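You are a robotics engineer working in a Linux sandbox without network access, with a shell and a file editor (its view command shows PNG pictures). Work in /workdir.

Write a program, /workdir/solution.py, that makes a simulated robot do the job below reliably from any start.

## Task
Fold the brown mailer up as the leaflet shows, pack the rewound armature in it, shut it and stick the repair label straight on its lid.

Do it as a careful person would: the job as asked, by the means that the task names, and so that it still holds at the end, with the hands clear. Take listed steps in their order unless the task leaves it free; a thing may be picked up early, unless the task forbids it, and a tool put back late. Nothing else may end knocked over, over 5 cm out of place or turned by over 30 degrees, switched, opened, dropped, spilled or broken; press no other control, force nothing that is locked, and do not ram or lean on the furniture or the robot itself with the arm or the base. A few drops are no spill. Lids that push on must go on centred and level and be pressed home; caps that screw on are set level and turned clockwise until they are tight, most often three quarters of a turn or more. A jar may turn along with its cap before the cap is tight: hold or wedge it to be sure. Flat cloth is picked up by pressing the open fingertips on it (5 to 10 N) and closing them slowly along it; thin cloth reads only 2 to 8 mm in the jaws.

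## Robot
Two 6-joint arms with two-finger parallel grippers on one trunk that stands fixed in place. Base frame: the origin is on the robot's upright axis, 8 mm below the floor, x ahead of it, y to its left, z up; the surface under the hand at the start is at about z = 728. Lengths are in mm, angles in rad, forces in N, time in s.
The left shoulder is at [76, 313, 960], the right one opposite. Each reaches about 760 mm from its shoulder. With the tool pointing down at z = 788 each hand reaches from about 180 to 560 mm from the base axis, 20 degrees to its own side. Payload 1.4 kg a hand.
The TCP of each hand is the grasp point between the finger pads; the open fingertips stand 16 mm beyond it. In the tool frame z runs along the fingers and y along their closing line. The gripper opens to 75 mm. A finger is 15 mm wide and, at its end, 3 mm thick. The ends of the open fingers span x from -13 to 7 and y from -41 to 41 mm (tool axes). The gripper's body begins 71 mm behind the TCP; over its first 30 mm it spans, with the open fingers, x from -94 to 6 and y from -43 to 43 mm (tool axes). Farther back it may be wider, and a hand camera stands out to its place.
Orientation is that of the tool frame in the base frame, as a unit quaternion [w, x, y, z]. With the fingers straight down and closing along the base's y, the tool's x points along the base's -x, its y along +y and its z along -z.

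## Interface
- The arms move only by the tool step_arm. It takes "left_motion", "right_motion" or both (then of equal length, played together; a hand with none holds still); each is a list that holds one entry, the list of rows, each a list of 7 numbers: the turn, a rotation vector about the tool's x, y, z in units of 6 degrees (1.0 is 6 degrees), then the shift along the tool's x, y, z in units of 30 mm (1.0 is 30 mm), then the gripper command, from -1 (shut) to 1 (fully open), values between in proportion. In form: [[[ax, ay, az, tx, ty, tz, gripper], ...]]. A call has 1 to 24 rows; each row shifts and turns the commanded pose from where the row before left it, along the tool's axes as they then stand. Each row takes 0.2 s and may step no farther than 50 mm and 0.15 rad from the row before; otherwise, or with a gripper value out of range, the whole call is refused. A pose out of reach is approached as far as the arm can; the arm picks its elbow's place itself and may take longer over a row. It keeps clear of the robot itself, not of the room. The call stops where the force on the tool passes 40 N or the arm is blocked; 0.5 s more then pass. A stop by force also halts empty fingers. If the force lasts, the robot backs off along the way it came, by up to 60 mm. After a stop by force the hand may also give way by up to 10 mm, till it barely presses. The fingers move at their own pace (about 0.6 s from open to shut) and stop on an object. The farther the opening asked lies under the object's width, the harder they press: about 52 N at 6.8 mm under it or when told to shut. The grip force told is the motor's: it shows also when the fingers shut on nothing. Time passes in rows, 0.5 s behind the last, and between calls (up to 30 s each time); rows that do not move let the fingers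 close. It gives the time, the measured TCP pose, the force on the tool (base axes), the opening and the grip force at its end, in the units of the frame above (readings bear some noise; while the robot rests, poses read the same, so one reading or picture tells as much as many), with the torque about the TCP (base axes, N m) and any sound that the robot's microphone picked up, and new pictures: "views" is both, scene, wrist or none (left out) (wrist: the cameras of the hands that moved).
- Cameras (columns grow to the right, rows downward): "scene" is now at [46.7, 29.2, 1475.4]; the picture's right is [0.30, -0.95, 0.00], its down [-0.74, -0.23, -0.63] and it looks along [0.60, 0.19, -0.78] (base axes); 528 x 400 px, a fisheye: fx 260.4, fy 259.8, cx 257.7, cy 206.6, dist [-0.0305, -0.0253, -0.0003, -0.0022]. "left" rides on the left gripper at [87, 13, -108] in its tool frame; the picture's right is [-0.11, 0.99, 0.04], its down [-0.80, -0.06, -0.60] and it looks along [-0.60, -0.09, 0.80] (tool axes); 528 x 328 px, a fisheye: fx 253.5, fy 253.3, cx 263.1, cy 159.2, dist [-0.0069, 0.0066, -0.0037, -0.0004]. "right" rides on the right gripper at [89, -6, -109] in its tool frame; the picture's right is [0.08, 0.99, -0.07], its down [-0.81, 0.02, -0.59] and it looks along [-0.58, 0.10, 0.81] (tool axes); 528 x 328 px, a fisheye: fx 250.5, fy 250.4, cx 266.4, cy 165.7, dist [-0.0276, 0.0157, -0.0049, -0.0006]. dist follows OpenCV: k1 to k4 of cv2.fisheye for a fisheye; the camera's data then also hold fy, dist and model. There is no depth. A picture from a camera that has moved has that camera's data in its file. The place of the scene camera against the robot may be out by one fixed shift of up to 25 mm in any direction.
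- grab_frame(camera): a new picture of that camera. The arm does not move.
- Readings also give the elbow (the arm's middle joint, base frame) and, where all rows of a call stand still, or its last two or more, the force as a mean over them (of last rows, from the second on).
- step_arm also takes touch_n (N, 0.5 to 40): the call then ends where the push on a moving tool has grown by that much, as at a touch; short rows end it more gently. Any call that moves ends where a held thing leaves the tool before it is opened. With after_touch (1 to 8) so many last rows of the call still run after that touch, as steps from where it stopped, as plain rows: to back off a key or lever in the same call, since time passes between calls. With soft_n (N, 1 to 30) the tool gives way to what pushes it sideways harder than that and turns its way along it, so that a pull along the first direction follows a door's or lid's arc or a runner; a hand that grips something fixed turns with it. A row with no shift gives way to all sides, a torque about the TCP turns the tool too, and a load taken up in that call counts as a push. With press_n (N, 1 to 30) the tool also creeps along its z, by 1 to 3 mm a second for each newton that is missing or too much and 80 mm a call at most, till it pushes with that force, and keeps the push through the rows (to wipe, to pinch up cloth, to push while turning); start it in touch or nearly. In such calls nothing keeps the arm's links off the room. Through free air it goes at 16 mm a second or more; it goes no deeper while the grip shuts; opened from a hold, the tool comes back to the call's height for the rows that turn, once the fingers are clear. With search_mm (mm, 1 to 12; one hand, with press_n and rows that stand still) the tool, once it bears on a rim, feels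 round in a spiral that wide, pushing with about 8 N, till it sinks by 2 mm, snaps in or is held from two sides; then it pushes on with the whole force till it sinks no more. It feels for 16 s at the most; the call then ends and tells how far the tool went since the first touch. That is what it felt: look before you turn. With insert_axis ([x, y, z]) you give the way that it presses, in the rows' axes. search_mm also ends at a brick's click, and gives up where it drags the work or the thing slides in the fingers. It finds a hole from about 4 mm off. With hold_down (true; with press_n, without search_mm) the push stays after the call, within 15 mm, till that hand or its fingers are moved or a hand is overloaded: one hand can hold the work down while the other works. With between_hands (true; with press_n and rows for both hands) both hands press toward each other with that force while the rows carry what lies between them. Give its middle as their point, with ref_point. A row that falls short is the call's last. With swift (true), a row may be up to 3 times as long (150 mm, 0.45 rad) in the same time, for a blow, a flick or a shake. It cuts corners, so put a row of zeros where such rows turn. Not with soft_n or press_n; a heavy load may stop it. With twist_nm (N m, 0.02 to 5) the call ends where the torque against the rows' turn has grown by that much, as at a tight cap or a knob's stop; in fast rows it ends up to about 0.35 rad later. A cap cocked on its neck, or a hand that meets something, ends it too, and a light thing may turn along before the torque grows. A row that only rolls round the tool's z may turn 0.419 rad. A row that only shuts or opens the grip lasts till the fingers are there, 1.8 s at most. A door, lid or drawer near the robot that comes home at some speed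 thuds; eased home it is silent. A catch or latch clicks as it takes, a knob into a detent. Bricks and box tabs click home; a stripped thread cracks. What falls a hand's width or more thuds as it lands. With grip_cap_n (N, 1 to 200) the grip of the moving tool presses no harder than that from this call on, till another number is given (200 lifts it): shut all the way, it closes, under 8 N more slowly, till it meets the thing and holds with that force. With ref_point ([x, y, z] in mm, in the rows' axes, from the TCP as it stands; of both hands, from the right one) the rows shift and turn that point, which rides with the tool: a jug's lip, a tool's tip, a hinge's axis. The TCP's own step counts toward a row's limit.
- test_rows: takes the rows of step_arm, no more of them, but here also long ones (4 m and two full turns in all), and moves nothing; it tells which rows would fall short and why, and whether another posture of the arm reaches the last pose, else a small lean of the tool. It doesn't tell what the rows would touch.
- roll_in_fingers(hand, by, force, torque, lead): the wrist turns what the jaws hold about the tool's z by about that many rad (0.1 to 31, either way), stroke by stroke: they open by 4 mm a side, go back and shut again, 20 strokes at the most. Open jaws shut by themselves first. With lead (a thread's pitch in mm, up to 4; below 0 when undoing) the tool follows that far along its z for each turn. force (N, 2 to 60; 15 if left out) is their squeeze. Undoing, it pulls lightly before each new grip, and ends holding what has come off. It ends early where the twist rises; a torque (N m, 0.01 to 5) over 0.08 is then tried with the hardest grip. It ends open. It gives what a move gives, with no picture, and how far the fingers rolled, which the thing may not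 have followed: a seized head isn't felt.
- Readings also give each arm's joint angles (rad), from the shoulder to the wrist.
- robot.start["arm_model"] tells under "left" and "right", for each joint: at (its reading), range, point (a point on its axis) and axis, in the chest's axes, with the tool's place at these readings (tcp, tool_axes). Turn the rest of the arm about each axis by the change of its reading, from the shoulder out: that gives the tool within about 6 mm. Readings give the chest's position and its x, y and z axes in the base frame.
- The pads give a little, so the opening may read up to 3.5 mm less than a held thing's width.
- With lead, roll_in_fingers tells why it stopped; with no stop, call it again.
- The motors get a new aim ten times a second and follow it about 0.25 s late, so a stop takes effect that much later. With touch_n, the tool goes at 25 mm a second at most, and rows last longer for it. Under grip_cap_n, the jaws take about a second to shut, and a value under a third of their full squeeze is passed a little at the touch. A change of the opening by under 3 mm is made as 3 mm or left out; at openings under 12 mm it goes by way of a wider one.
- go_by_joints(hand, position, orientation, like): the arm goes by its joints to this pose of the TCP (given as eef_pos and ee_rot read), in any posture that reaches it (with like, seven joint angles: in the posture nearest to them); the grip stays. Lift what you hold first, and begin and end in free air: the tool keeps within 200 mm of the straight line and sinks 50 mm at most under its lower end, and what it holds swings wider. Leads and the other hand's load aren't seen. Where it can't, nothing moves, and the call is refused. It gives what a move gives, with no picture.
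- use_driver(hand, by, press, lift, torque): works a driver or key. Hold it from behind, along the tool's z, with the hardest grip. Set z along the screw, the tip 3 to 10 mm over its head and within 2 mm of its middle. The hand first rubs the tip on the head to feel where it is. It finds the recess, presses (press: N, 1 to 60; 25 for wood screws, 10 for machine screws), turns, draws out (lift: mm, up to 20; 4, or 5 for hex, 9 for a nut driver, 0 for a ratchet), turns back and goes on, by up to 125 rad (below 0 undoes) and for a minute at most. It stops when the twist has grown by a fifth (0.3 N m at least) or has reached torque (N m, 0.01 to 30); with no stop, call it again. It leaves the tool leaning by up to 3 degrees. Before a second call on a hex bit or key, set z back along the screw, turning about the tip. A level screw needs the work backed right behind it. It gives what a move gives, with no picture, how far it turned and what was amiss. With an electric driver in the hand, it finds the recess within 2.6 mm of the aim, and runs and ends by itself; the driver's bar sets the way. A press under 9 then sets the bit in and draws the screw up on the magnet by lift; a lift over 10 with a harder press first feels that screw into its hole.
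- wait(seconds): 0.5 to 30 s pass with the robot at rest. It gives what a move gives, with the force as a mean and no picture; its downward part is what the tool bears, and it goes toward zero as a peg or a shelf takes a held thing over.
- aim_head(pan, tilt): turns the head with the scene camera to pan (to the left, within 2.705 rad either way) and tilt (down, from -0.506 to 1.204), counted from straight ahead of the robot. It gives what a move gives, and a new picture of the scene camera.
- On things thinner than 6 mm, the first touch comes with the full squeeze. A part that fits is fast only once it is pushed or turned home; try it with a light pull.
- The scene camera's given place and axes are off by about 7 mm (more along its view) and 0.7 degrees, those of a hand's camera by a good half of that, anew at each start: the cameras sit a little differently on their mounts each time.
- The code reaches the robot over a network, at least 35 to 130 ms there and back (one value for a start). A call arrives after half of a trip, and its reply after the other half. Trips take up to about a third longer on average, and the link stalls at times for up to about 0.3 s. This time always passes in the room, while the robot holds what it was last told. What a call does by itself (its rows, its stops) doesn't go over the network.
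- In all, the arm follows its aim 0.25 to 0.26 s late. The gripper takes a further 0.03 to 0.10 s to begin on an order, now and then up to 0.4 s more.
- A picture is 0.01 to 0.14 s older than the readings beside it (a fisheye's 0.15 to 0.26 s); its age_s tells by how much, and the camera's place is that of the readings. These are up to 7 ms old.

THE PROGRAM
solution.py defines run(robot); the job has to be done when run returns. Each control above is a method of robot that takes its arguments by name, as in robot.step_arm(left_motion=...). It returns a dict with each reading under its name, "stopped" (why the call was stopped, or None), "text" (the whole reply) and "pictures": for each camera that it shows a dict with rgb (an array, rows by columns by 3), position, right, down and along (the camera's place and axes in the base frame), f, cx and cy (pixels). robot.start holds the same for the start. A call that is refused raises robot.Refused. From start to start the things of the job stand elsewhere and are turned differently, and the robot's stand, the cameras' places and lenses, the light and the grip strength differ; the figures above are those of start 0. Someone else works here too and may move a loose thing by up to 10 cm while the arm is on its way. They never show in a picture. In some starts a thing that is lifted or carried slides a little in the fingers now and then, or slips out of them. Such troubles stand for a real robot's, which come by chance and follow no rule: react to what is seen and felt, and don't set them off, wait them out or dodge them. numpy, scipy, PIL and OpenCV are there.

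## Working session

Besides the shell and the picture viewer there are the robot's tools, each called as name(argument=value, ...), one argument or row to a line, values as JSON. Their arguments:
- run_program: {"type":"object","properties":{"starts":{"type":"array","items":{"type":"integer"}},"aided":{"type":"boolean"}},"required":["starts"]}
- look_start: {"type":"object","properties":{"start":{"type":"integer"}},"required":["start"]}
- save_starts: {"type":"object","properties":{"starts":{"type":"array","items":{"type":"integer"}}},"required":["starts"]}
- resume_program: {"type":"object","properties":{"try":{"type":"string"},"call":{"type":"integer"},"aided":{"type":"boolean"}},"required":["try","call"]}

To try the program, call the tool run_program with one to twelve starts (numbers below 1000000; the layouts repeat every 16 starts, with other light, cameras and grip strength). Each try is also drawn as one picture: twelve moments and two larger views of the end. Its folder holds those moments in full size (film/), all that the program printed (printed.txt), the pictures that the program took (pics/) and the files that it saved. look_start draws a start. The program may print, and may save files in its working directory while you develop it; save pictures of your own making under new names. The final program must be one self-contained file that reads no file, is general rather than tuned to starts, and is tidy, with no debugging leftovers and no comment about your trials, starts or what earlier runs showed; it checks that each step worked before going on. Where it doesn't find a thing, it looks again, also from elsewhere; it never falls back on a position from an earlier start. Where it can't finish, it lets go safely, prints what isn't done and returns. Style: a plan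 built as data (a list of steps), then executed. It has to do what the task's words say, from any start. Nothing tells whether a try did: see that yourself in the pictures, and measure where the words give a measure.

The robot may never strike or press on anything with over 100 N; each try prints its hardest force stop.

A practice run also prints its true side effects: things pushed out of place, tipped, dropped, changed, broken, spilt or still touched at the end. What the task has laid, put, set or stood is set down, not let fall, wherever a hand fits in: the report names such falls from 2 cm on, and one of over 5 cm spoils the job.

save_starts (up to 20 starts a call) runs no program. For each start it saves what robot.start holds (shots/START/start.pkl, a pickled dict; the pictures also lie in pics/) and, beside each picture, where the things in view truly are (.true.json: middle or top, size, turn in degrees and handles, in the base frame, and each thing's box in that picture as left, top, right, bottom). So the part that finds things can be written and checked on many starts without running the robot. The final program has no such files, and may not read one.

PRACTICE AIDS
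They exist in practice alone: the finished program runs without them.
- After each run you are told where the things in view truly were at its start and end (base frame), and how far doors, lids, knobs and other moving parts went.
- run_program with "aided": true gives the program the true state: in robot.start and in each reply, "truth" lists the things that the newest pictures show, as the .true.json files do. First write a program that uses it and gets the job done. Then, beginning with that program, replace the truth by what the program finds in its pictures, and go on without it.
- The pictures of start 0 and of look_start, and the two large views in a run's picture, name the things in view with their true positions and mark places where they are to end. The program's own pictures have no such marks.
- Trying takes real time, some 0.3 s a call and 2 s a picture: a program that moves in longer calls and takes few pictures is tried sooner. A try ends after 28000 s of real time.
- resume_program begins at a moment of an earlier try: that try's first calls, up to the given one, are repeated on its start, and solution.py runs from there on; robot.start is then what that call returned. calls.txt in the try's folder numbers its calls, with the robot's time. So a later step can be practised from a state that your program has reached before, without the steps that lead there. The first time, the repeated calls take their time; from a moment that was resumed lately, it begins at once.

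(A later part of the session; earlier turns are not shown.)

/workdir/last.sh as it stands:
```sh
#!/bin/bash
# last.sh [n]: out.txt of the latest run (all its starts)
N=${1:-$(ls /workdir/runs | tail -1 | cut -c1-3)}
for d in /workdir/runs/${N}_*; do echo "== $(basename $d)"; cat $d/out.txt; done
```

run_program(
  starts=[72,78],
  aided=true,
)

```text
start 72: the program ran to its end; ended at 916 s after 603 calls; force stops 0; side effects: none; picture: runs/132_start72/film.png
truly, at the start (base frame, mm): brown mailer middle [323.0, -43.0, 728.0], turned -96.0 degrees; rewound armature middle [318.0, 256.0, 745.0], turned -40.0 degrees; brown mailer inside top [327.0, -43.0, 730.0], turned -96.0 degrees; repair label middle [262.0, -366.0, 802.0], turned -106.0 degrees; brown mailer left outer wall middle [336.0, 85.0, 728.0], turned to -0.0 degrees (shut 90.0, open 0.0); brown mailer left wall top middle [339.0, 117.0, 728.0], turned to -0.0 degrees (shut 90.0, open 0.0); brown mailer right outer wall middle [310.0, -170.0, 728.0], turned to -0.0 degrees (shut 90.0, open 0.0); brown mailer right back ear middle [386.0, -165.0, 728.0], turned to 0.0 degrees (shut 90.0, open 0.0); brown mailer right wall top middle [307.0, -203.0, 728.0], turned to -0.0 degrees (shut 90.0, open 0.0); brown mailer left inner wall middle [342.0, 149.0, 728.0], turned to -0.0 degrees (shut 90.0, open 0.0); brown mailer left front ear middle [260.0, 79.0, 728.0], turned to -0.0 degrees (shut 90.0, open 0.0); brown mailer right inner wall middle [304.0, -235.0, 728.0], turned to -0.0 degrees (shut 90.0, open 0.0); brown mailer left back ear middle [408.0, 64.0, 728.0], turned to 0.0 degrees (shut 90.0, open 0.0); brown mailer right front ear middle [238.0, -150.0, 728.0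], turned to -0.0 degrees (shut 90.0, open 0.0); brown mailer right lid wing middle [462.0, -165.0, 728.0], turned to 0.0 degrees (shut 90.0, open 0.0); brown mailer back wall middle [399.0, -50.0, 728.0], turned to -0.0 degrees (shut 90.0, open 0.0)
truly, at the end (base frame, mm): brown mailer middle [397.0, 48.0, 728.0], turned -76.0 degrees; rewound armature middle [409.0, 49.0, 748.0], turned -74.0 degrees; brown mailer inside top [401.0, 49.0, 730.0], turned -76.0 degrees; repair label middle [262.0, -366.0, 802.0], turned -106.0 degrees; label feeder middle [310.0, -379.0, 764.0], turned -106.0 degrees; brown mailer left wall top middle [374.0, 141.0, 787.0], turned to 94.2 degrees (shut 90.0, open 0.0); brown mailer left lid wing middle [373.0, 131.0, 795.0], turned to 92.4 degrees (shut 90.0, open 0.0); brown mailer left outer wall middle [373.0, 144.0, 758.0], turned to 89.5 degrees (shut 90.0, open 0.0); brown mailer left inner wall middle [375.0, 137.0, 758.0], turned to 85.1 degrees (shut 90.0, open 0.0); brown mailer tuck flap middle [364.0, 40.0, 864.0], turned to -44.2 degrees (shut 90.0, open 0.0); brown mailer right lid wing middle [436.0, -51.0, 820.0], turned to -25.4 degrees (shut 90.0, open 0.0); brown mailer lid middle [405.0, 51.0, 813.0], turned to 55.1 degrees (shut 90.0, open 0.0); brown mailer right wall top middle [420.0, -44.0, 787.0], turned to 94.9 degrees (shut 90.0, open 0.0); brown mailer right outer wall middle [421.0, -47.0, 758.0], turned to 89.6 degrees (shut 90.0, open 0.0); brown mailer front wall middle [351.0, 37.0, 758.0], turned to 89.3 degrees (shut 90.0, open 0.0); brown mailer back wall middle [442.0, 60.0, 758.0], turned to 90.6 degrees (shut 90.0, open 0.0)
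truly, parts that move: brown mailer left outer wall turns from 90 (shut) to 0 (open) degrees: -0 at the start, -0 to 90.4 on the way, 89.5 at the end; brown mailer left wall top turns from 90 (shut) to 0 (open) degrees: -0 at the start, -1.5 to 98.9 on the way, 94.2 at the end; brown mailer right outer wall turns from 90 (shut) to 0 (open) degrees: -0 at the start, -0 to 91 on the way, 89.6 at the end; brown mailer right back ear turns from 90 (shut) to 0 (open) degrees: 0 at the start, -21.5 to 154.7 on the way, 89.4 at the end; brown mailer right wall top turns from 90 (shut) to 0 (open) degrees: -0 at the start, -0 to 95.7 on the way, 94.9 at the end; brown mailer left inner wall turns from 90 (shut) to 0 (open) degrees: -0 at the start, -0.3 to 106.3 on the way, 85.1 at the end; brown mailer left front ear turns from 90 (shut) to 0 (open) degrees: -0 at the start, -18.8 to 172 on the way, 89.4 at the end; brown mailer right inner wall turns from 90 (shut) to 0 (open) degrees: -0 at the start, -0 to 111.3 on the way, 84.4 at the end

start 78: the program ran to its end; ended at 1013 s after 627 calls; force stops 0; side effects: none; picture: runs/132_start78/film.png
truly, at the start (base frame, mm): brown mailer middle [454.0, -110.0, 723.0], turned -113.0 degrees; rewound armature middle [402.0, 292.0, 740.0], turned -100.0 degrees; brown mailer inside top [458.0, -111.0, 725.0], turned -113.0 degrees; repair label middle [488.0, -410.0, 797.0], turned -98.0 degrees; brown mailer right front ear middle [340.0, -186.0, 723.0], turned to -0.0 degrees (shut 90.0, open 0.0); brown mailer right outer wall middle [403.0, -227.0, 723.0], turned to -0.0 degrees (shut 90.0, open 0.0); brown mailer right wall top middle [390.0, -257.0, 723.0], turned to -0.0 degrees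 (shut 90.0, open 0.0); brown mailer right inner wall middle [378.0, -287.0, 723.0], turned to -0.0 degrees (shut 90.0, open 0.0); brown mailer front wall middle [385.0, -80.0, 723.0], turned to 0.0 degrees (shut 90.0, open 0.0); brown mailer right back ear middle [477.0, -245.0, 723.0], turned to 0.0 degrees (shut 90.0, open 0.0); brown mailer back wall middle [524.0, -140.0, 723.0], turned to -0.0 degrees (shut 90.0, open 0.0); brown mailer right lid wing middle [549.0, -269.0, 723.0], turned to 0.0 degrees (shut 90.0, open 0.0); brown mailer left front ear middle [432.0, 25.0, 723.0], turned to -0.0 degrees (shut 90.0, open 0.0); brown mailer lid middle [592.0, -170.0, 723.0], turned to -0.0 degrees (shut 90.0, open 0.0); label feeder middle [537.0, -417.0, 759.0], turned -98.0 degrees; brown mailer left outer wall middle [505.0, 8.0, 723.0], turned to -0.0 degrees (shut 90.0, open 0.0)
truly, at the end (base frame, mm): brown mailer middle [400.0, 17.0, 723.0], turned -76.0 degrees; rewound armature middle [385.0, 11.0, 743.0], turned -75.0 degrees; brown mailer inside top [404.0, 18.0, 725.0], turned -76.0 degrees; repair label middle [488.0, -410.0, 797.0], turned -98.0 degrees; brown mailer left wall top middle [378.0, 109.0, 782.0], turned to 93.1 degrees (shut 90.0, open 0.0); brown mailer left lid wing middle [377.0, 100.0, 790.0], turned to 93.1 degrees (shut 90.0, open 0.0); brown mailer left outer wall middle [377.0, 113.0, 753.0], turned to 89.5 degrees (shut 90.0, open 0.0); brown mailer left inner wall middle [379.0, 106.0, 753.0], turned to 86.1 degrees (shut 90.0, open 0.0); label feeder middle [537.0, -417.0, 759.0], turned -98.0 degrees; brown mailer right lid wing middle [440.0, -83.0, 815.0], turned to -24.6 degrees (shut 90.0, open 0.0); brown mailer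 right wall top middle [423.0, -75.0, 782.0], turned to 94.9 degrees (shut 90.0, open 0.0); brown mailer right outer wall middle [424.0, -79.0, 753.0], turned to 89.5 degrees (shut 90.0, open 0.0); brown mailer right inner wall middle [422.0, -72.0, 753.0], turned to 84.4 degrees (shut 90.0, open 0.0); brown mailer tuck flap middle [369.0, 9.0, 858.0], turned to -46.6 degrees (shut 90.0, open 0.0); brown mailer lid middle [409.0, 19.0, 807.0], turned to 55.3 degrees (shut 90.0, open 0.0); brown mailer back wall middle [445.0, 28.0, 753.0], turned to 90.4 degrees (shut 90.0, open 0.0)
truly, parts that move: brown mailer right front ear turns from 90 (shut) to 0 (open) degrees: -0 at the start, -17.3 to 169.6 on the way, 89.4 at the end; brown mailer right outer wall turns from 90 (shut) to 0 (open) degrees: -0 at the start, -0 to 90.4 on the way, 89.5 at the end; brown mailer right wall top turns from 90 (shut) to 0 (open) degrees: -0 at the start, -0 to 97.4 on the way, 94.9 at the end; brown mailer right inner wall turns from 90 (shut) to 0 (open) degrees: -0 at the start, -0 to 109 on the way, 84.4 at the end; brown mailer front wall turns from 90 (shut) to 0 (open) degrees: 0 at the start, 0 to 144.4 on the way, 89.3 at the end; brown mailer right back ear turns from 90 (shut) to 0 (open) degrees: 0 at the start, -20.5 to 148.9 on the way, 89.4 at the end; brown mailer back wall turns from 90 (shut) to 0 (open) degrees: -0 at the start, -0.2 to 145.1 on the way, 90.4 at the end; brown mailer right lid wing turns from 90 (shut) to 0 (open) degrees: 0 at the start, -47.4 to 1.4 on the way, -24.6 at the end
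```

```bash
cd /workdir && ./sum.sh; ./last.sh | grep "MOVED\|==" | sed -E 's/ [A-Za-z]+=-?[0-9]+(\([-0-9]+\))?//g' | cut -c1-420
```

```text
== 132_start72 last 603:15 slides 0 FB 86/86 86/73 ears 102/87/102/92 draws 4 95/94 wings - lid - ARM [0.1 8.9 21.5 
    MOVED |  look err -2,2,0 | raise the front wall: the blank was moved
    MOVED |  look err -3,-1,1 B=90 Lw=92(82) Ro=90(102) | fold the lid's right wing: the front wall was missed
     look err -1,6,4 Lw=92(82) lid=37(0) Rw=-5(0) Ro=90(102) tuck=-28(0) |  look err -2,6,7 Lw=92(82) lid=55(0) Rw=-25(0) Ro=90(102) tuck=-44(0) | fold the lid's right wing: the tuck flap was missed
     look err -3,6,6 Lw=92(82) lid=55(0) Rw=-25(0) Ro=90(102) tuck=-44(0) | fold the lid's right wing: the tuck flap was missed
== 132_start78 last 627:15 slides 0 FB 86/86 86/71 ears 99/87/101/88 draws 3 93/94 wings - lid - ARM [-0.5 7.9 21.5  STOP (left hand): the held thing left t), (362, 'settle')] 
    MOVED |  look | raise the front wall: the blank was moved
    MOVED |  look | STOPPED row 1 (left hand): the held thing left the tool; the commanded pose is now [(1366, 'slide_mailer'), (362, 'settle')] | fold the lid's right wing: the front wall was missed
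     look err -1,6,5 lid=36(-1) Rw=-5(0) tuck=-26(0) |  look err -2,12,9 lid=55(-1) Rw=-25(0) tuck=-47(0) | fold the lid's right wing: the tuck flap was missed
     look err -3,14,9 lid=55(-1) Rw=-25(0) tuck=-47(0) | fold the lid's right wing: the tuck flap was missed
== 132_start72
MOVED |  look err -2,2,0 | raise the front wall: the blank was moved
MOVED |  look err -1,-3,1 |  look |  .ear |  .ear |  look err -2,-2,-0 | UNR push_ear:1432l(17, 0, 'plate') UNR push_ear:1433l(16, 0, 'plate') #259 9:fold_ears (391, 46, -84) err -2,-2,-0 | 
MOVED |  look err 2,-1,0 |  look |  .tilt err -1,-7,0 tilt 2 |  .scooped err -6,-7,1 |  .rolled err -6,-7,1 |  .open err -5,-6,1 |  .drawn err -5,-6,1 |  .open err -1,-7,2 |  .drawn err -1,-7,2 |  .open err 0,-7,2 tilt 3 |  .drawn err 0,-7,2 |  .top92 err 0,-7,2 | True |  look err -2,-2,0 | #398 11:roll_side (375, 47, -84) err -2,-2,0 | 
MOVED |  look |  look err -2,-1,0 |  look err -2,-1,1 | packed [0.1 0.3 0.2] | armature [352. 376. 726.5] 0.0 0.88 |  look err -3,0,0 | contrast [-5. -4.9 -4.5 0.2 10.8 5.2 -1. -1.2 -2.1] | shift 1 [5.5 -2.2 0.7] | nudged [22.8 6.9 36.2] | down [-0.3 5.3 19.5] |  look err -3,-1,1 | packed [1.1 1.6 1.8] | ARM [0.1 8.9 21.5] -1.4 11 | #518 13:pack (384, 24, -83) err -3,-1,1 | 
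MOVED |  look err -3,-1,1 | fold the lid's right wing: the front wall was missed
cpu 95.7 | == 132_start78
MOVED |  look | raise the front wall: the blank was moved
MOVED |  look |  look |  .ear |  .ear |  look | UNR push_ear:1432l(13, 0, 'plate') UNR push_ear:1433l(12, 0, 'plate') #278 9:fold_ears (393, 10, -84) | 
MOVED |  look |  look |  .tilt err -1,-5,0 tilt 3 |  .scooped err -3,-2,0 |  .rolled err -4,-3,0 |  .open err -2,-1,1 |  .drawn err -2,-1,1 |  .top94 err -2,-1,1 |  .top88 | True |  look | #397 11:roll_side (389, 8, -85) | 
MOVED |  look |  look |  look | packed [0.1 0.3 0.1] | armature [388. 408. 721.7] 45.0 0.92 |  look | contrast [-3.6 -3.2 -0.4 11.6 3.3 -1.9 -1.6 -2.7 -2.4] | shift -7 [1. 0. -2.2] | nudged [31. 5.4 35. ] | down [6.1 5.3 24. ] |  look | packed [1.2 1.6 1.6] | ARM [-0.5 7.9 21.5] -0.8 11 | #539 13:pack (394, -7, -84) | 
MOVED |  look | STOPPED row 1 (left hand): the held thing left the tool; the commanded pose is now [(1366, 'slide_mailer'), (362, 'settle')] | fold the lid's right wing: the front wall was missed
```

```bash
cd /workdir && ls && cat fin.sh mk.sh && cat src/j_sides.py && cat dev/fault_move.py
```

```text
__pycache__
build.sh
cal
dev
exp
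fin.sh
final.py
keep
last.sh
mk.sh
pics
runs
shots
solution.py
src
start0
sum.sh
tmp
#!/bin/bash
# fin.sh : the final, self-contained build
cd /workdir; cat src/*.py | grep -v '# DEV$' > solution.py; python3 -m py_compile solution.py; cp solution.py final.py
echo "$(wc -l < solution.py) lines, $(awk 'length>120' solution.py | wc -l) too long; $(md5sum < solution.py)"; python3 dev/lint.py solution.py all
#!/bin/bash
# mk.sh [LAST [RUN STEP [extra.py]]] : development build of the whole plan
cd /workdir; R=None; [ -n "$2" ] && R="('$2',$3)"
cat src/*.py dev/rec.py dev/devtools.py dev/harness.py > dev/core.py
(cat dev/core.py; echo "LAST=${1:-99}; RESUME=$R"; [ -n "$4" ] && cat $4) > solution.py; python3 -m py_compile solution.py
python3 dev/lint.py solution.py
# ---------------------------------------------------------------- the ears and side walls

def ends(job, side):
    return End(job, side), End(job, -side)


def waiting(end):
    """Beside the mailer, clear of it and with a view of it."""
    return end.at((195, 10, 150), hand(180, 35), gap=75)


def stand_by(job):
    job.move({end.arm: waiting(end) for end in ends(job, RIGHT)}, 200)


def inspect(job, ranges):
    stand_by(job)
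    job.look(job.arms, ranges)


def make_ready(job, ranges):
    """Look at the open mailer, and slide it back to its place if it has strayed."""
    inspect(job, ranges)
    if moved_by(job.box, job.facing) > 50:
        slide_mailer(job, job.facing)
        inspect(job, ranges)


ON_FLOOR = hand(180, 35, -10)


def hold_floor(job, end):
    job.move({end.arm: end.at((100, -15, 100), ON_FLOOR, gap=0)})
    press_down(job, end.arm, end.at, 15, 0, ON_FLOOR, 16)


def leave_floor(job, end):
    job.move({end.arm: [end.at((15, 0, 4), ON_FLOOR), end.at((20, -8, 95), ON_FLOOR), waiting(end)._replace(gap=0)]})


def push_ear(job, end, wall):
    """The shut fingertips sweep an ear round, low down so that its wall stays up."""
    back, height = (1 if wall == "back" else -1), 14.0
    axes = hand(90, 20 + 5 * back, 48)
    crease = vec(EAR_X, back * (BACK_Y + height * cos(job.folds[wall])), height)

    def behind(angle, moment, radius=31.0):
        swing = turn(Z, -back * angle)
        return end.at(crease + swing @ vec(radius, 7 * back, 0), axes, swing @ Y * -back * moment / radius, 0)

    way = [(175, 20 * back, 85), (158, 62 * back + 10, 28)]
    job.move({end.arm: [*(end.at(point, axes, gap=0) for point in way), behind(-30, 0, 58)]})
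    job.move({end.arm: [behind(*stage) for stage in ((-45, 0), (-20, 0), (10, 50), (25, 60), (45, 30), (70, 40),
                                                     (95, 55), (120, 68), (135, 75), (150, 85))]}, 70)
    job.robot.wait(seconds=7)
    peek(job, "ear")  # DEV
    job.move({end.arm: [*(behind(*stage) for stage in ((130, 40), (110, 20), (90, 0), (70, 0))),
                        end.at((135, 0, 25), axes), end.at((160, -10, 90), axes)]}, 100)


def straighten_front(job, end):
    """Pushing on its ears leaves the front wall leaning out; a nudge sets it up again."""
    def outside(angle, x=65.0, z=42.0, force=0.0):
        frame = swung("front", angle - 90)
        return end.at(frame((x, FRONT_Y - 6, z)), frame.R @ hand(180, 40), force * Y, 0)

    job.move({end.arm: [outside(80, 120, 92), outside(58, z=67), outside(58)]})
    job.move({end.arm: outside(95, force=2.5)}, 80)
    job.move({end.arm: [outside(75), outside(80, 120, 92), waiting(end)]})


def fold_ears(job, side):
    near, far = ends(job, side)
    ears = {("front ear", side): (-15, 120), ("back ear", side): (-15, 120)}
    make_ready(job, {**STANDING, **ears})
    hold_floor(job, far)
    for wall in ("front", "back"):
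        if job.folds[wall + " ear", side] < 40:
            push_ear(job, near, wall)
    straighten_front(job, near)
    leave_floor(job, far)
    job.folds.update(dict.fromkeys(ears, 90))
    inspect(job, {**STANDING, **ears})
    require(all(job.folds[ear] > 40 for ear in ears), "an ear did not stay in")


def holding_back(end, angle=91.0, force=ZERO, gap=0.0, off=0.0, tilt=Pose()):
    """A hand's aim on the foot of the lid, with the back wall at that angle."""
    pose = tilt * swung("back", angle - 90) * Pose((68, BACK_Y, 80), hand(180, 52)) * Pose(-off * Z)
    return end.at(pose.p, pose.R, force, gap)


def grip_back(job, end):
    angle = job.folds["back"]
    job.move({end.arm: [holding_back(end, angle, gap=55, off=off) for off in (125, 100)]})
    job.settle(end.arm, within=1.5)
    job.move({end.arm: holding_back(end, angle, gap=55)}, 100)
    job.grip(end.arm, 40)
    require(holds_card(end.arm), "the lid was missed")
    job.move({end.arm: [holding_back(end, (angle + 91) / 2, -3 * Z), holding_back(end, force=vec(0, -1, -10))]}, 80)


def release_back(job, end):
    job.move({end.arm: holding_back(end, 88)})
    job.move({end.arm: holding_back(end, 86, gap=45)}, grip_cap_n=200)
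    job.move({end.arm: holding_back(end, 86, gap=45, off=115)})


def rolling(end, outer, curl, radius, roll, gap, force, inward=0.0):
    """The inner finger's aim on the inner wall, radius from its crease, with the outer wall at that angle and the
    rest curled by that much. Without a gap, the other finger stays just outside the outer wall."""
    frame = panel_poses({("outer", RIGHT): outer, ("top", RIGHT): curl / 2, ("inner", RIGHT): curl / 2})["inner", RIGHT]
    off_lid = np.interp(curl, (10, 40, 112, 135, 158), (0, 11, 12, 10, 4))       # the hand has to pass the lid's wing
    point = frame((INNER_X + radius, -off_lid, np.interp(curl, (0, 90), (-3, 0))))
    axes = hand(90, np.interp(outer, (30, 80), (5, 32)), roll)
    gap = (100.5 - point[0]) / cos(roll) if gap is None else gap
    push = frame.R @ Z * force * (Z if curl > 100 else 1) - inward * X
    return end.at(point - axes[:, 1] * gap / 2, axes, push, gap)


# The finger starts close to the inner wall's crease, so that the crease before it gives way first.
ROLL = [(35, 10, 47, 33, 0, 0.5), (50, 8, 42, 35, 0, 0.6), (65, 8, 34, 38, 20, 0.7), (78, 8, 24, 41, 50, 0.9),
        (90, 10, 17, 41, 60, 2), (90, 30, 17, 41, 60, 6), (90, 50, 19, 41, 50, 4), (90, 70, 23, 41, None, 3),
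        (90, 92, 30, 32, None, 2.5), (90, 112, 40, 22, None, 2.5), (90, 135, 45, 15, None, 2.5),
        (90, 158, 48, 4, None, 2.5)]


def latch_side(job, near, far):
    """Squeeze the rolled wall, draw its inner half down until the tab clicks into its slot, and press it home."""
    arm, holder, astride, on_top = near.arm, far.arm, hand(90, 32, -2), hand(90, 25)

    def around(x, z, gap, force=ZERO):
        return near.at((x, 0, z), astride, force, gap)

    job.heard = ""
    for push in (6, 7, 8, 8):
        job.move({arm: around(93, 19, 22, -2 * Z)}, 100)
        job.grip(arm, 20)
        job.move({arm: around(96, 20, 0, push * X), holder: holding_back(far, force=vec(0.8 * push, -1, -12))}, 100)
        job.move({arm: around(98, 20, 16, push * X)}, 100, grip_cap_n=200)
        peek(job, "open")  # DEV
        job.move({arm: around(98, 10, 16, vec(push, 0, -1 - push))}, 30)
        peek(job, "drawn")  # DEV
        job.move({arm: [around(96, 12, 16), around(95, 14, 26)], holder: holding_back(far, force=vec(0, -1, -8))}, 100)
        if "click" in job.heard:
            break
    job.move({arm: around(95, 75, 30)}, 100)
    job.move({arm: near.at((92, -8, 78), on_top)})
    for x in (91.5, 88):                                         # the fingertips may slide off the wall's sloping top
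        job.move({arm: near.at((x, -8, 75), on_top, gap=0)})
        job.settle(arm, within=1.5)
        job.move({arm: [near.at((x, -8, 63), on_top, -14 * Z), near.at((x, -8, 66), on_top)]}, 50)
        peek(job, f"top{near.tips()[0]:.0f}")  # DEV
        if near.tips()[0] < 94:
            break
    job.move({arm: Aim(arm.aim.pose * Pose(-40 * Z))})


def roll_side(job, side):
    near, far = ends(job, side)
    arm, holder, scooping = near.arm, far.arm, hand(90, 5, 30)
    make_ready(job, STANDING)
    grip_back(job, far)
    tilt = Pose(5 * Z) * hinge((OUTER_X, 0, 0), Y, 3) * hinge((0, BACK_Y, 0), X, -8)
    job.move({holder: holding_back(far, tilt=tilt), arm: near.at((240, -5, 90), scooping, gap=0)})
    peek(job, "tilt")  # DEV
    job.move({arm: near.at((240, -5, 15), scooping)}, 100)
    job.move({arm: [near.at((x, -5, 3), scooping) for x in (238, 215)]}, 40)
    job.move({arm: [rolling(near, outer, curl, 50, 33, 0, 1, 1.5) for outer, curl in ((8, 8), (15, 14), (25, 16))],
              holder: [holding_back(far, force=-6 * Z), holding_back(far, force=vec(-1, -1, -12))]}, 70)
    peek(job, "scooped")  # DEV
    push_against(job, arm, [rolling(near, *stage) for stage in ROLL],
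                 holder, holding_back(far, force=vec(0, -1, -12)), 0.7, 70)
    peek(job, "rolled")  # DEV
    job.robot.wait(seconds=6)
    latch_side(job, near, far)
    note("click" in job.heard)  # DEV
    release_back(job, far)
    job.folds.update({(part, side): 90 for part in ("outer", "top", "inner", "front ear", "back ear")})
    inspect(job, {**STANDING, ("outer", side): (20, 95)})
    require(job.folds["outer", side] > 80, "the side wall did not lock")


# practice only: the arms shift the mailer before some steps, and the belief is left as it was
TRIES=3; _pf=perform; _DONE=set()
def perform(job,step):
    k=PLAN.index(step)
    if k in MOVES and k not in _DONE:
        _DONE.add(k); keep=job.box; x,y,a=MOVES[k]; goal=flat_pose(keep.p[0]+x,keep.p[1]+y,keep.p[2],keep.yaw+a)
        if k<=5: slide_blank(job,goal)
        elif k<=17: slide_mailer(job,goal); job.park(job.left)
        else: carry_mailer(job,goal); job.park(*job.arms)
        job.box=keep; note('MOVED')
    return _pf(job,step)
```

```bash
cd /workdir && cat src/i_walls.py && cat src/z_plan.py
```

```text
# ---------------------------------------------------------------- the front and back walls

LEFT, RIGHT = -1, 1
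MIDWAY = 25.0                                        # the x at which the long walls are worked
STANDING = {"front": (55, 93), "back": (55, 100)}


class End:
    """One end of the mailer, with the arm on that side. Work is written for the right end and mirrored for the left."""

    def __init__(self, job, side):
        self.job, self.side = job, side
        self.arm = job.right if side == RIGHT else job.left

    def at(self, point, axes, force=ZERO, gap=None, torque=ZERO):
        """An aim that is given in the mailer's frame."""
        box, mirror = self.job.box, vec(self.side, 1, 1)
        pose = Pose(mirror * point, mirror[:, None] * axes * (1, self.side, 1))
        return Aim(box * pose, box.R @ (mirror * force), gap, box.R @ (self.side * mirror * torque))

    def tips(self, offset=ZERO):
        return self.job.box.inverse()(self.arm.pose(offset)) * (self.side, 1, 1)


def press_down(job, arm, at, x, y, axes, force):
    job.move({arm: [at((x, y, 90), axes, gap=0), at((x, y, 20), axes)]})
    job.move({arm: [at((x, y, 4), axes), at((x, y, 4), axes, -force * Z)]}, 30)


def push_against(job, arm, aims, holder, hold, share, speed):
    """Move arm through aims while the holder takes up a share of their sideways force."""
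    holds = [hold._replace(force=hold.force - share * aim.force * (1, 1, 0)) for aim in aims]
    job.move({arm: aims, holder: holds}, speed)


def swung(name, angle):
    return hinge((*PANELS[name].point, CARD / 2), PANELS[name].axis, angle)


def tipped(angle):
    """The floor, tipped up about the back crease."""
    return swung("back", -angle)


def lift_front_edge(job, force, height):
    """One finger presses on the front edge, toward the back crease, and carries it up; it then stays off the bench."""
    (left, right), end, gap = job.arms, End(job, RIGHT), 20.0
    edge = FRONT_Y - WALL

    def finger(point, push=ZERO, lean=10.0):
        axes = hand(0, 0, lean)
        return end.at(point + axes[:, 1] * gap / 2, axes, push, gap)

    job.move({right: [finger(vec(MIDWAY, edge - 8, z)) for z in (40, 12)]})
    job.move({right: [finger(vec(MIDWAY, edge - 8, 0)), finger(vec(MIDWAY, edge - 8, 0), -3 * Z),
                      finger(vec(MIDWAY, edge, 0), 3 * (Y - Z))]}, 30)
    hold = left.aim
    push_against(job, right, [finger(vec(MIDWAY, edge + 2, 0), force * Y - 3 * Z)], left, hold, 0.45, 150)
    met = end.tips(-gap / 2 * Y)[1]
    require(abs(met - edge) < 14, "the finger missed the front edge")
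    arc = [finger(tipped(angle)((MIDWAY, met, 0)), tipped(angle).R @ (force * Y + 2 * Z), 10 + max(0, angle - 30) / 4)
           for angle in np.linspace(0, height, 10)]
    push_against(job, right, arc, left, hold, 0.45, 80)
    job.move({right: [finger(tipped(share * height)((MIDWAY, met - off, 0)))
                      for share, off in ((0.8, 0), (0.6, 6), (0.5, 30))], left: hold}, 100)
    peek(job, "free")  # DEV


def holding_front(job, floor, wall, force=ZERO, torque=0.0, gap=0.0):
    """The right hand's aim on the front wall, at that angle to the tipped floor; force acts at the crease."""
    frame = tipped(floor) * swung("front", wall)
    tips = frame((MIDWAY, FRONT_Y - WALL + 35, CARD / 2))
    lever = frame((MIDWAY, FRONT_Y, CARD / 2)) - tips
    return End(job, RIGHT).at(tips, frame.R @ hand(0, 0, 90), force, gap, np.cross(lever, force) - torque * X)


PINNING = hand(0, 0, -35)


def pin_floor(job):
    """The left hand holds the floor down, which the lid's weight would tip up."""
    at = End(job, RIGHT).at
    job.move({job.left: at((MIDWAY, 120, 160), PINNING)})
    press_down(job, job.left, at, MIDWAY, 25, PINNING, 15)


def raise_front(job):
    """Get a finger under the front wall, grip it, and break the back and front creases."""
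    (left, right), at, slant = job.arms, End(job, RIGHT).at, hand(0, 0, -45)
    if moved_by(job.box, job.sideways) > 50:
        turn_sideways(job)
    expected = job.box
    job.travel({right: at((MIDWAY, -130, 110), hand(0), gap=75), left: at((MIDWAY, 70, 120), slant, gap=0)})
    press_down(job, left, at, MIDWAY, 70, slant, 16)
    job.look([right], {})
    require(moved_by(expected, job.box) < 20, "the blank was moved")
    lift_front_edge(job, 11, 36)

    def scoop(floor, depth, gap, force=ZERO, z=0.0):
        axes = hand(0, 0, 55)
        point = tipped(floor)((MIDWAY, FRONT_Y - WALL + depth, z)) + axes[:, 1] * gap / 2
        return at(point, axes, tipped(floor).R @ force, gap)

    job.move({right: [scoop(0, -25, 50, z=40), scoop(0, -15, 50, z=10)]})
    bench = 2.5 + job.touch_down({right: scoop(0, -15, 50, z=2.5)})[right]
    job.move({right: scoop(0, -15, 50, z=bench + 4)})
    job.settle(right, within=1.5)
    job.move({right: scoop(0, 9, 50, z=bench + 4)}, 60)
    note("bench", bench, job.box.inverse()(right.pose.p - right.aim.pose.p + job.box.p))  # DEV
    job.move({right: [scoop(8, 15, 45, (0, 2, 1.5)), scoop(20, 25, 30, (0, 1.5, 2)),
                      scoop(35, 35, 14, (0, 0.5, 1))]}, 60)
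    job.move({right: holding_front(job, 35, 0)}, grip_cap_n=25)
    job.grip(right, 25)
    require(holds_card(right), "the front wall was missed")
    job.move({right: [holding_front(job, floor, 0, tipped(floor).R @ Z * lift)
                      for floor, lift in ((50, 1), (65, 1.4), (50, 0.5), (40, 0))]}, 100)
    job.move({left: [at((MIDWAY, y, z), slant) for y, z in ((70, 4), (90, 130), (270, 150))]})
    job.move({right: [holding_front(job, 40 - wall, wall, -down * Z, torque)
                      for wall, down, torque in ((10, 3, 200), (20, 5, 300), (30, 5, 200), (40, 5, 100))]}, 80)
    job.move({right: [holding_front(job, 0, wall, -7 * Z, 2 * wall) for wall in (60, 75, 90, 100)]}, 100)
    job.move({right: [holding_front(job, 0, wall, -4 * Z, 4 * (wall - 48)) for wall in (80, 60, 48)]}, 100)
    pin_floor(job)
    job.move({right: holding_front(job, 0, 48, gap=25)}, 100, grip_cap_n=200)
    job.move({right: Aim(right.aim.pose * Pose(-50 * Z))})
    job.folds.update(front=47, back=21)


def holds_card(arm):
    return 0.8 < arm.gap < 7


def crease_walls(job):
    """Fold both long walls far beyond upright and hold them there, so that they spring back to about upright."""
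    (left, right), at = job.arms, End(job, RIGHT).at
    from_front, from_behind = hand(0, 0, 58), hand(0, 0, -50)

    def on_front(angle, radius, moment):
        frame = swung("front", angle)
        return at(frame((MIDWAY, FRONT_Y - radius, -2.5)), from_front, frame.R @ Z * moment / radius, 0)

    def on_back(angle, radius, moment):
        frame = swung("back", angle)
        return at(frame((MIDWAY, BACK_Y + radius, -2.5)), from_behind, frame.R @ Z * moment / radius, 0)

    job.move({right: at((MIDWAY, -135, 60), from_front, gap=0)})
    front = job.folds["front"]
    job.move({right: [on_front(front - 22, 78, 0), on_front(front - 13, 48, 0)]})
    push_against(job, right, [on_front(*stage) for stage in (
        (50, 48, 0), (70, 48, 80), (90, 48, 170), (105, 48, 210), (120, 45, 240), (135, 42, 270), (143, 40, 350),
        (148, 38, 420))], left, left.aim, 0.4, 80)
    job.move({right: right.aim._replace(force=job.box.R @ vec(0, 3.5, -11))})
    under = 0.4 * (END_Y - BACK_Y) * sin(job.folds["back"])
    job.move({left: [at((MIDWAY, 25, 4), PINNING), at((MIDWAY, 70, 90), PINNING),
                     *(at((MIDWAY, y, z), from_behind) for y, z in ((265, 140), (265, under), (215, under)))]})
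    peek(job, "under")  # DEV
    push_against(job, left, [on_back(*stage) for stage in (
        (22, 180, 0), (40, 175, 80), (55, 150, 110), (65, 90, 130), (75, 50, 150), (90, 50, 180), (105, 50, 210),
        (120, 50, 240), (130, 48, 250), (137, 46, 270))], right, right.aim, 0.6, 100)

    def bearing_down(angle, down, forward):
        return on_back(angle, 44, 0)._replace(force=job.box.R @ vec(0, -forward, -down))

    job.move({left: bearing_down(136, 6, 2.5)})
    peek(job, "both")  # DEV
    stop = on_front(90, 9, 0)._replace(force=job.box.R @ Y * 2.5)
    job.move({right: [*(on_front(*stage) for stage in ((135, 38, 150), (110, 25, 50), (90, 12, 0))), stop]}, 80)
    job.move({left: [bearing_down(142, 9, 3.3), bearing_down(147, 12, 3.8), bearing_down(150, 14, 4)]}, 40)
    job.robot.wait(seconds=12)
    peek(job, "down")  # DEV
    job.move({left: [on_back(*stage) for stage in ((135, 44, 150), (110, 48, 50), (90, 50, 0), (55, 60, 0))],
              right: [on_front(90, 9, 0), on_front(90, 9, 0), on_front(30, 25, 0), on_front(15, 90, 0)]}, 80)
    job.move({left: at((MIDWAY, 170, 60), from_behind)})
    job.folds.update(front=85, back=85)


def check_walls(job):
    at = End(job, RIGHT).at
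    job.move({job.right: at((-20, -190, 130), hand(20, 0, 25), gap=75),
              job.left: at((-30, 215, 150), hand(-35, 10, -25), gap=75)}, 200)
    job.look(job.arms, {"front": (30, 93), "back": (15, 100)})
    require(min(job.folds["front"], job.folds["back"]) > 60, "a wall did not stay up")


def slide_mailer(job, goal):
    """Take the mailer by its standing front wall and slide it to goal."""
    left = job.left
    held = swung("front", job.folds["front"] - 90) * Pose((-30, FRONT_Y, 40), hand(0, 15))
    job.park(job.right)
    job.move({left: [Aim(job.box * Pose((-40, -15, 170), hand(0, 15))), Aim(job.box * held * Pose(-40 * Z), gap=36)]})
    job.settle(left, within=1.5)
    job.move({left: Aim(job.box * held)}, 80)
    job.grip(left, 25)
    require(holds_card(left), "the front wall was missed")
    job.move({left: [Aim(job.box.toward(goal, share) * held, -Z) for share in np.linspace(0, 1, 6)]}, 100)
    job.box = goal
    job.move({left: Aim(goal * held, gap=30)}, 100, grip_cap_n=200)
    job.move({left: Aim(goal * held * Pose(-80 * Z))})


def turn_to_face(job):
    job.move({job.left: [End(job, RIGHT).at((-30, y, 235), hand(0, 15, roll)) for y, roll in ((180, -20), (0, -10))]})
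    slide_mailer(job, job.facing)


# ---------------------------------------------------------------- the plan

# A step raises Trouble where its check fails. It is then tried again, beginning that many steps back.
Step = namedtuple("Step", "what action arguments back tries", defaults=((), 0, 3))

PLAN = [
    Step("find the things", wake),
    Step("learn where the hands are", learn_roughly),
    Step("make room", clear_way, tries=6),
    Step("lay the blank sideways", turn_sideways),
    Step("learn exactly where the hands and the blank are", learn_exactly),
    Step("raise the front wall", raise_front),
    Step("crease the front and back walls", crease_walls, tries=1),
    Step("see that both walls stand", check_walls),
    Step("turn the mailer to face the robot", turn_to_face, back=1),
    Step("fold the left ears in", fold_ears, (LEFT,)),
    Step("fold the right ears in", fold_ears, (RIGHT,)),
    Step("roll the right side wall over its ears", roll_side, (RIGHT,)),
    Step("roll the left side wall over its ears", roll_side, (LEFT,)),
    Step("pack the armature", pack, tries=6),
    Step("fold the lid's left wing", fold_wing, (LEFT,)),
    Step("fold the lid's right wing", fold_wing, (RIGHT,)),
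    Step("fold the tuck flap", fold_tuck),
    Step("shut the lid", shut_lid),
    Step("take the label", take_label),
    Step("lay the label on the lid", lay_label, back=1),
    Step("press the label on", press_label),
]


def perform(job, step):
    """Carry a step out; tells whether it worked."""
    try:
        step.action(job, *step.arguments)
    except (Trouble, job.robot.Refused) as trouble:
        print(f"{step.what}: {trouble}")
        job.let_go()
        return False
    return True


def run(robot):
    job, failures, k = Job(robot), [], 0
    while k < len(PLAN):
        if perform(job, PLAN[k]):
            k += 1
            continue
        failures.append(k)
        if failures.count(k) == PLAN[k].tries:
            print("Not done:", "; ".join(step.what for step in PLAN[k:]))
            return
        k -= PLAN[k].back
    print("The armature is packed, and the mailer is shut and labelled.")
```

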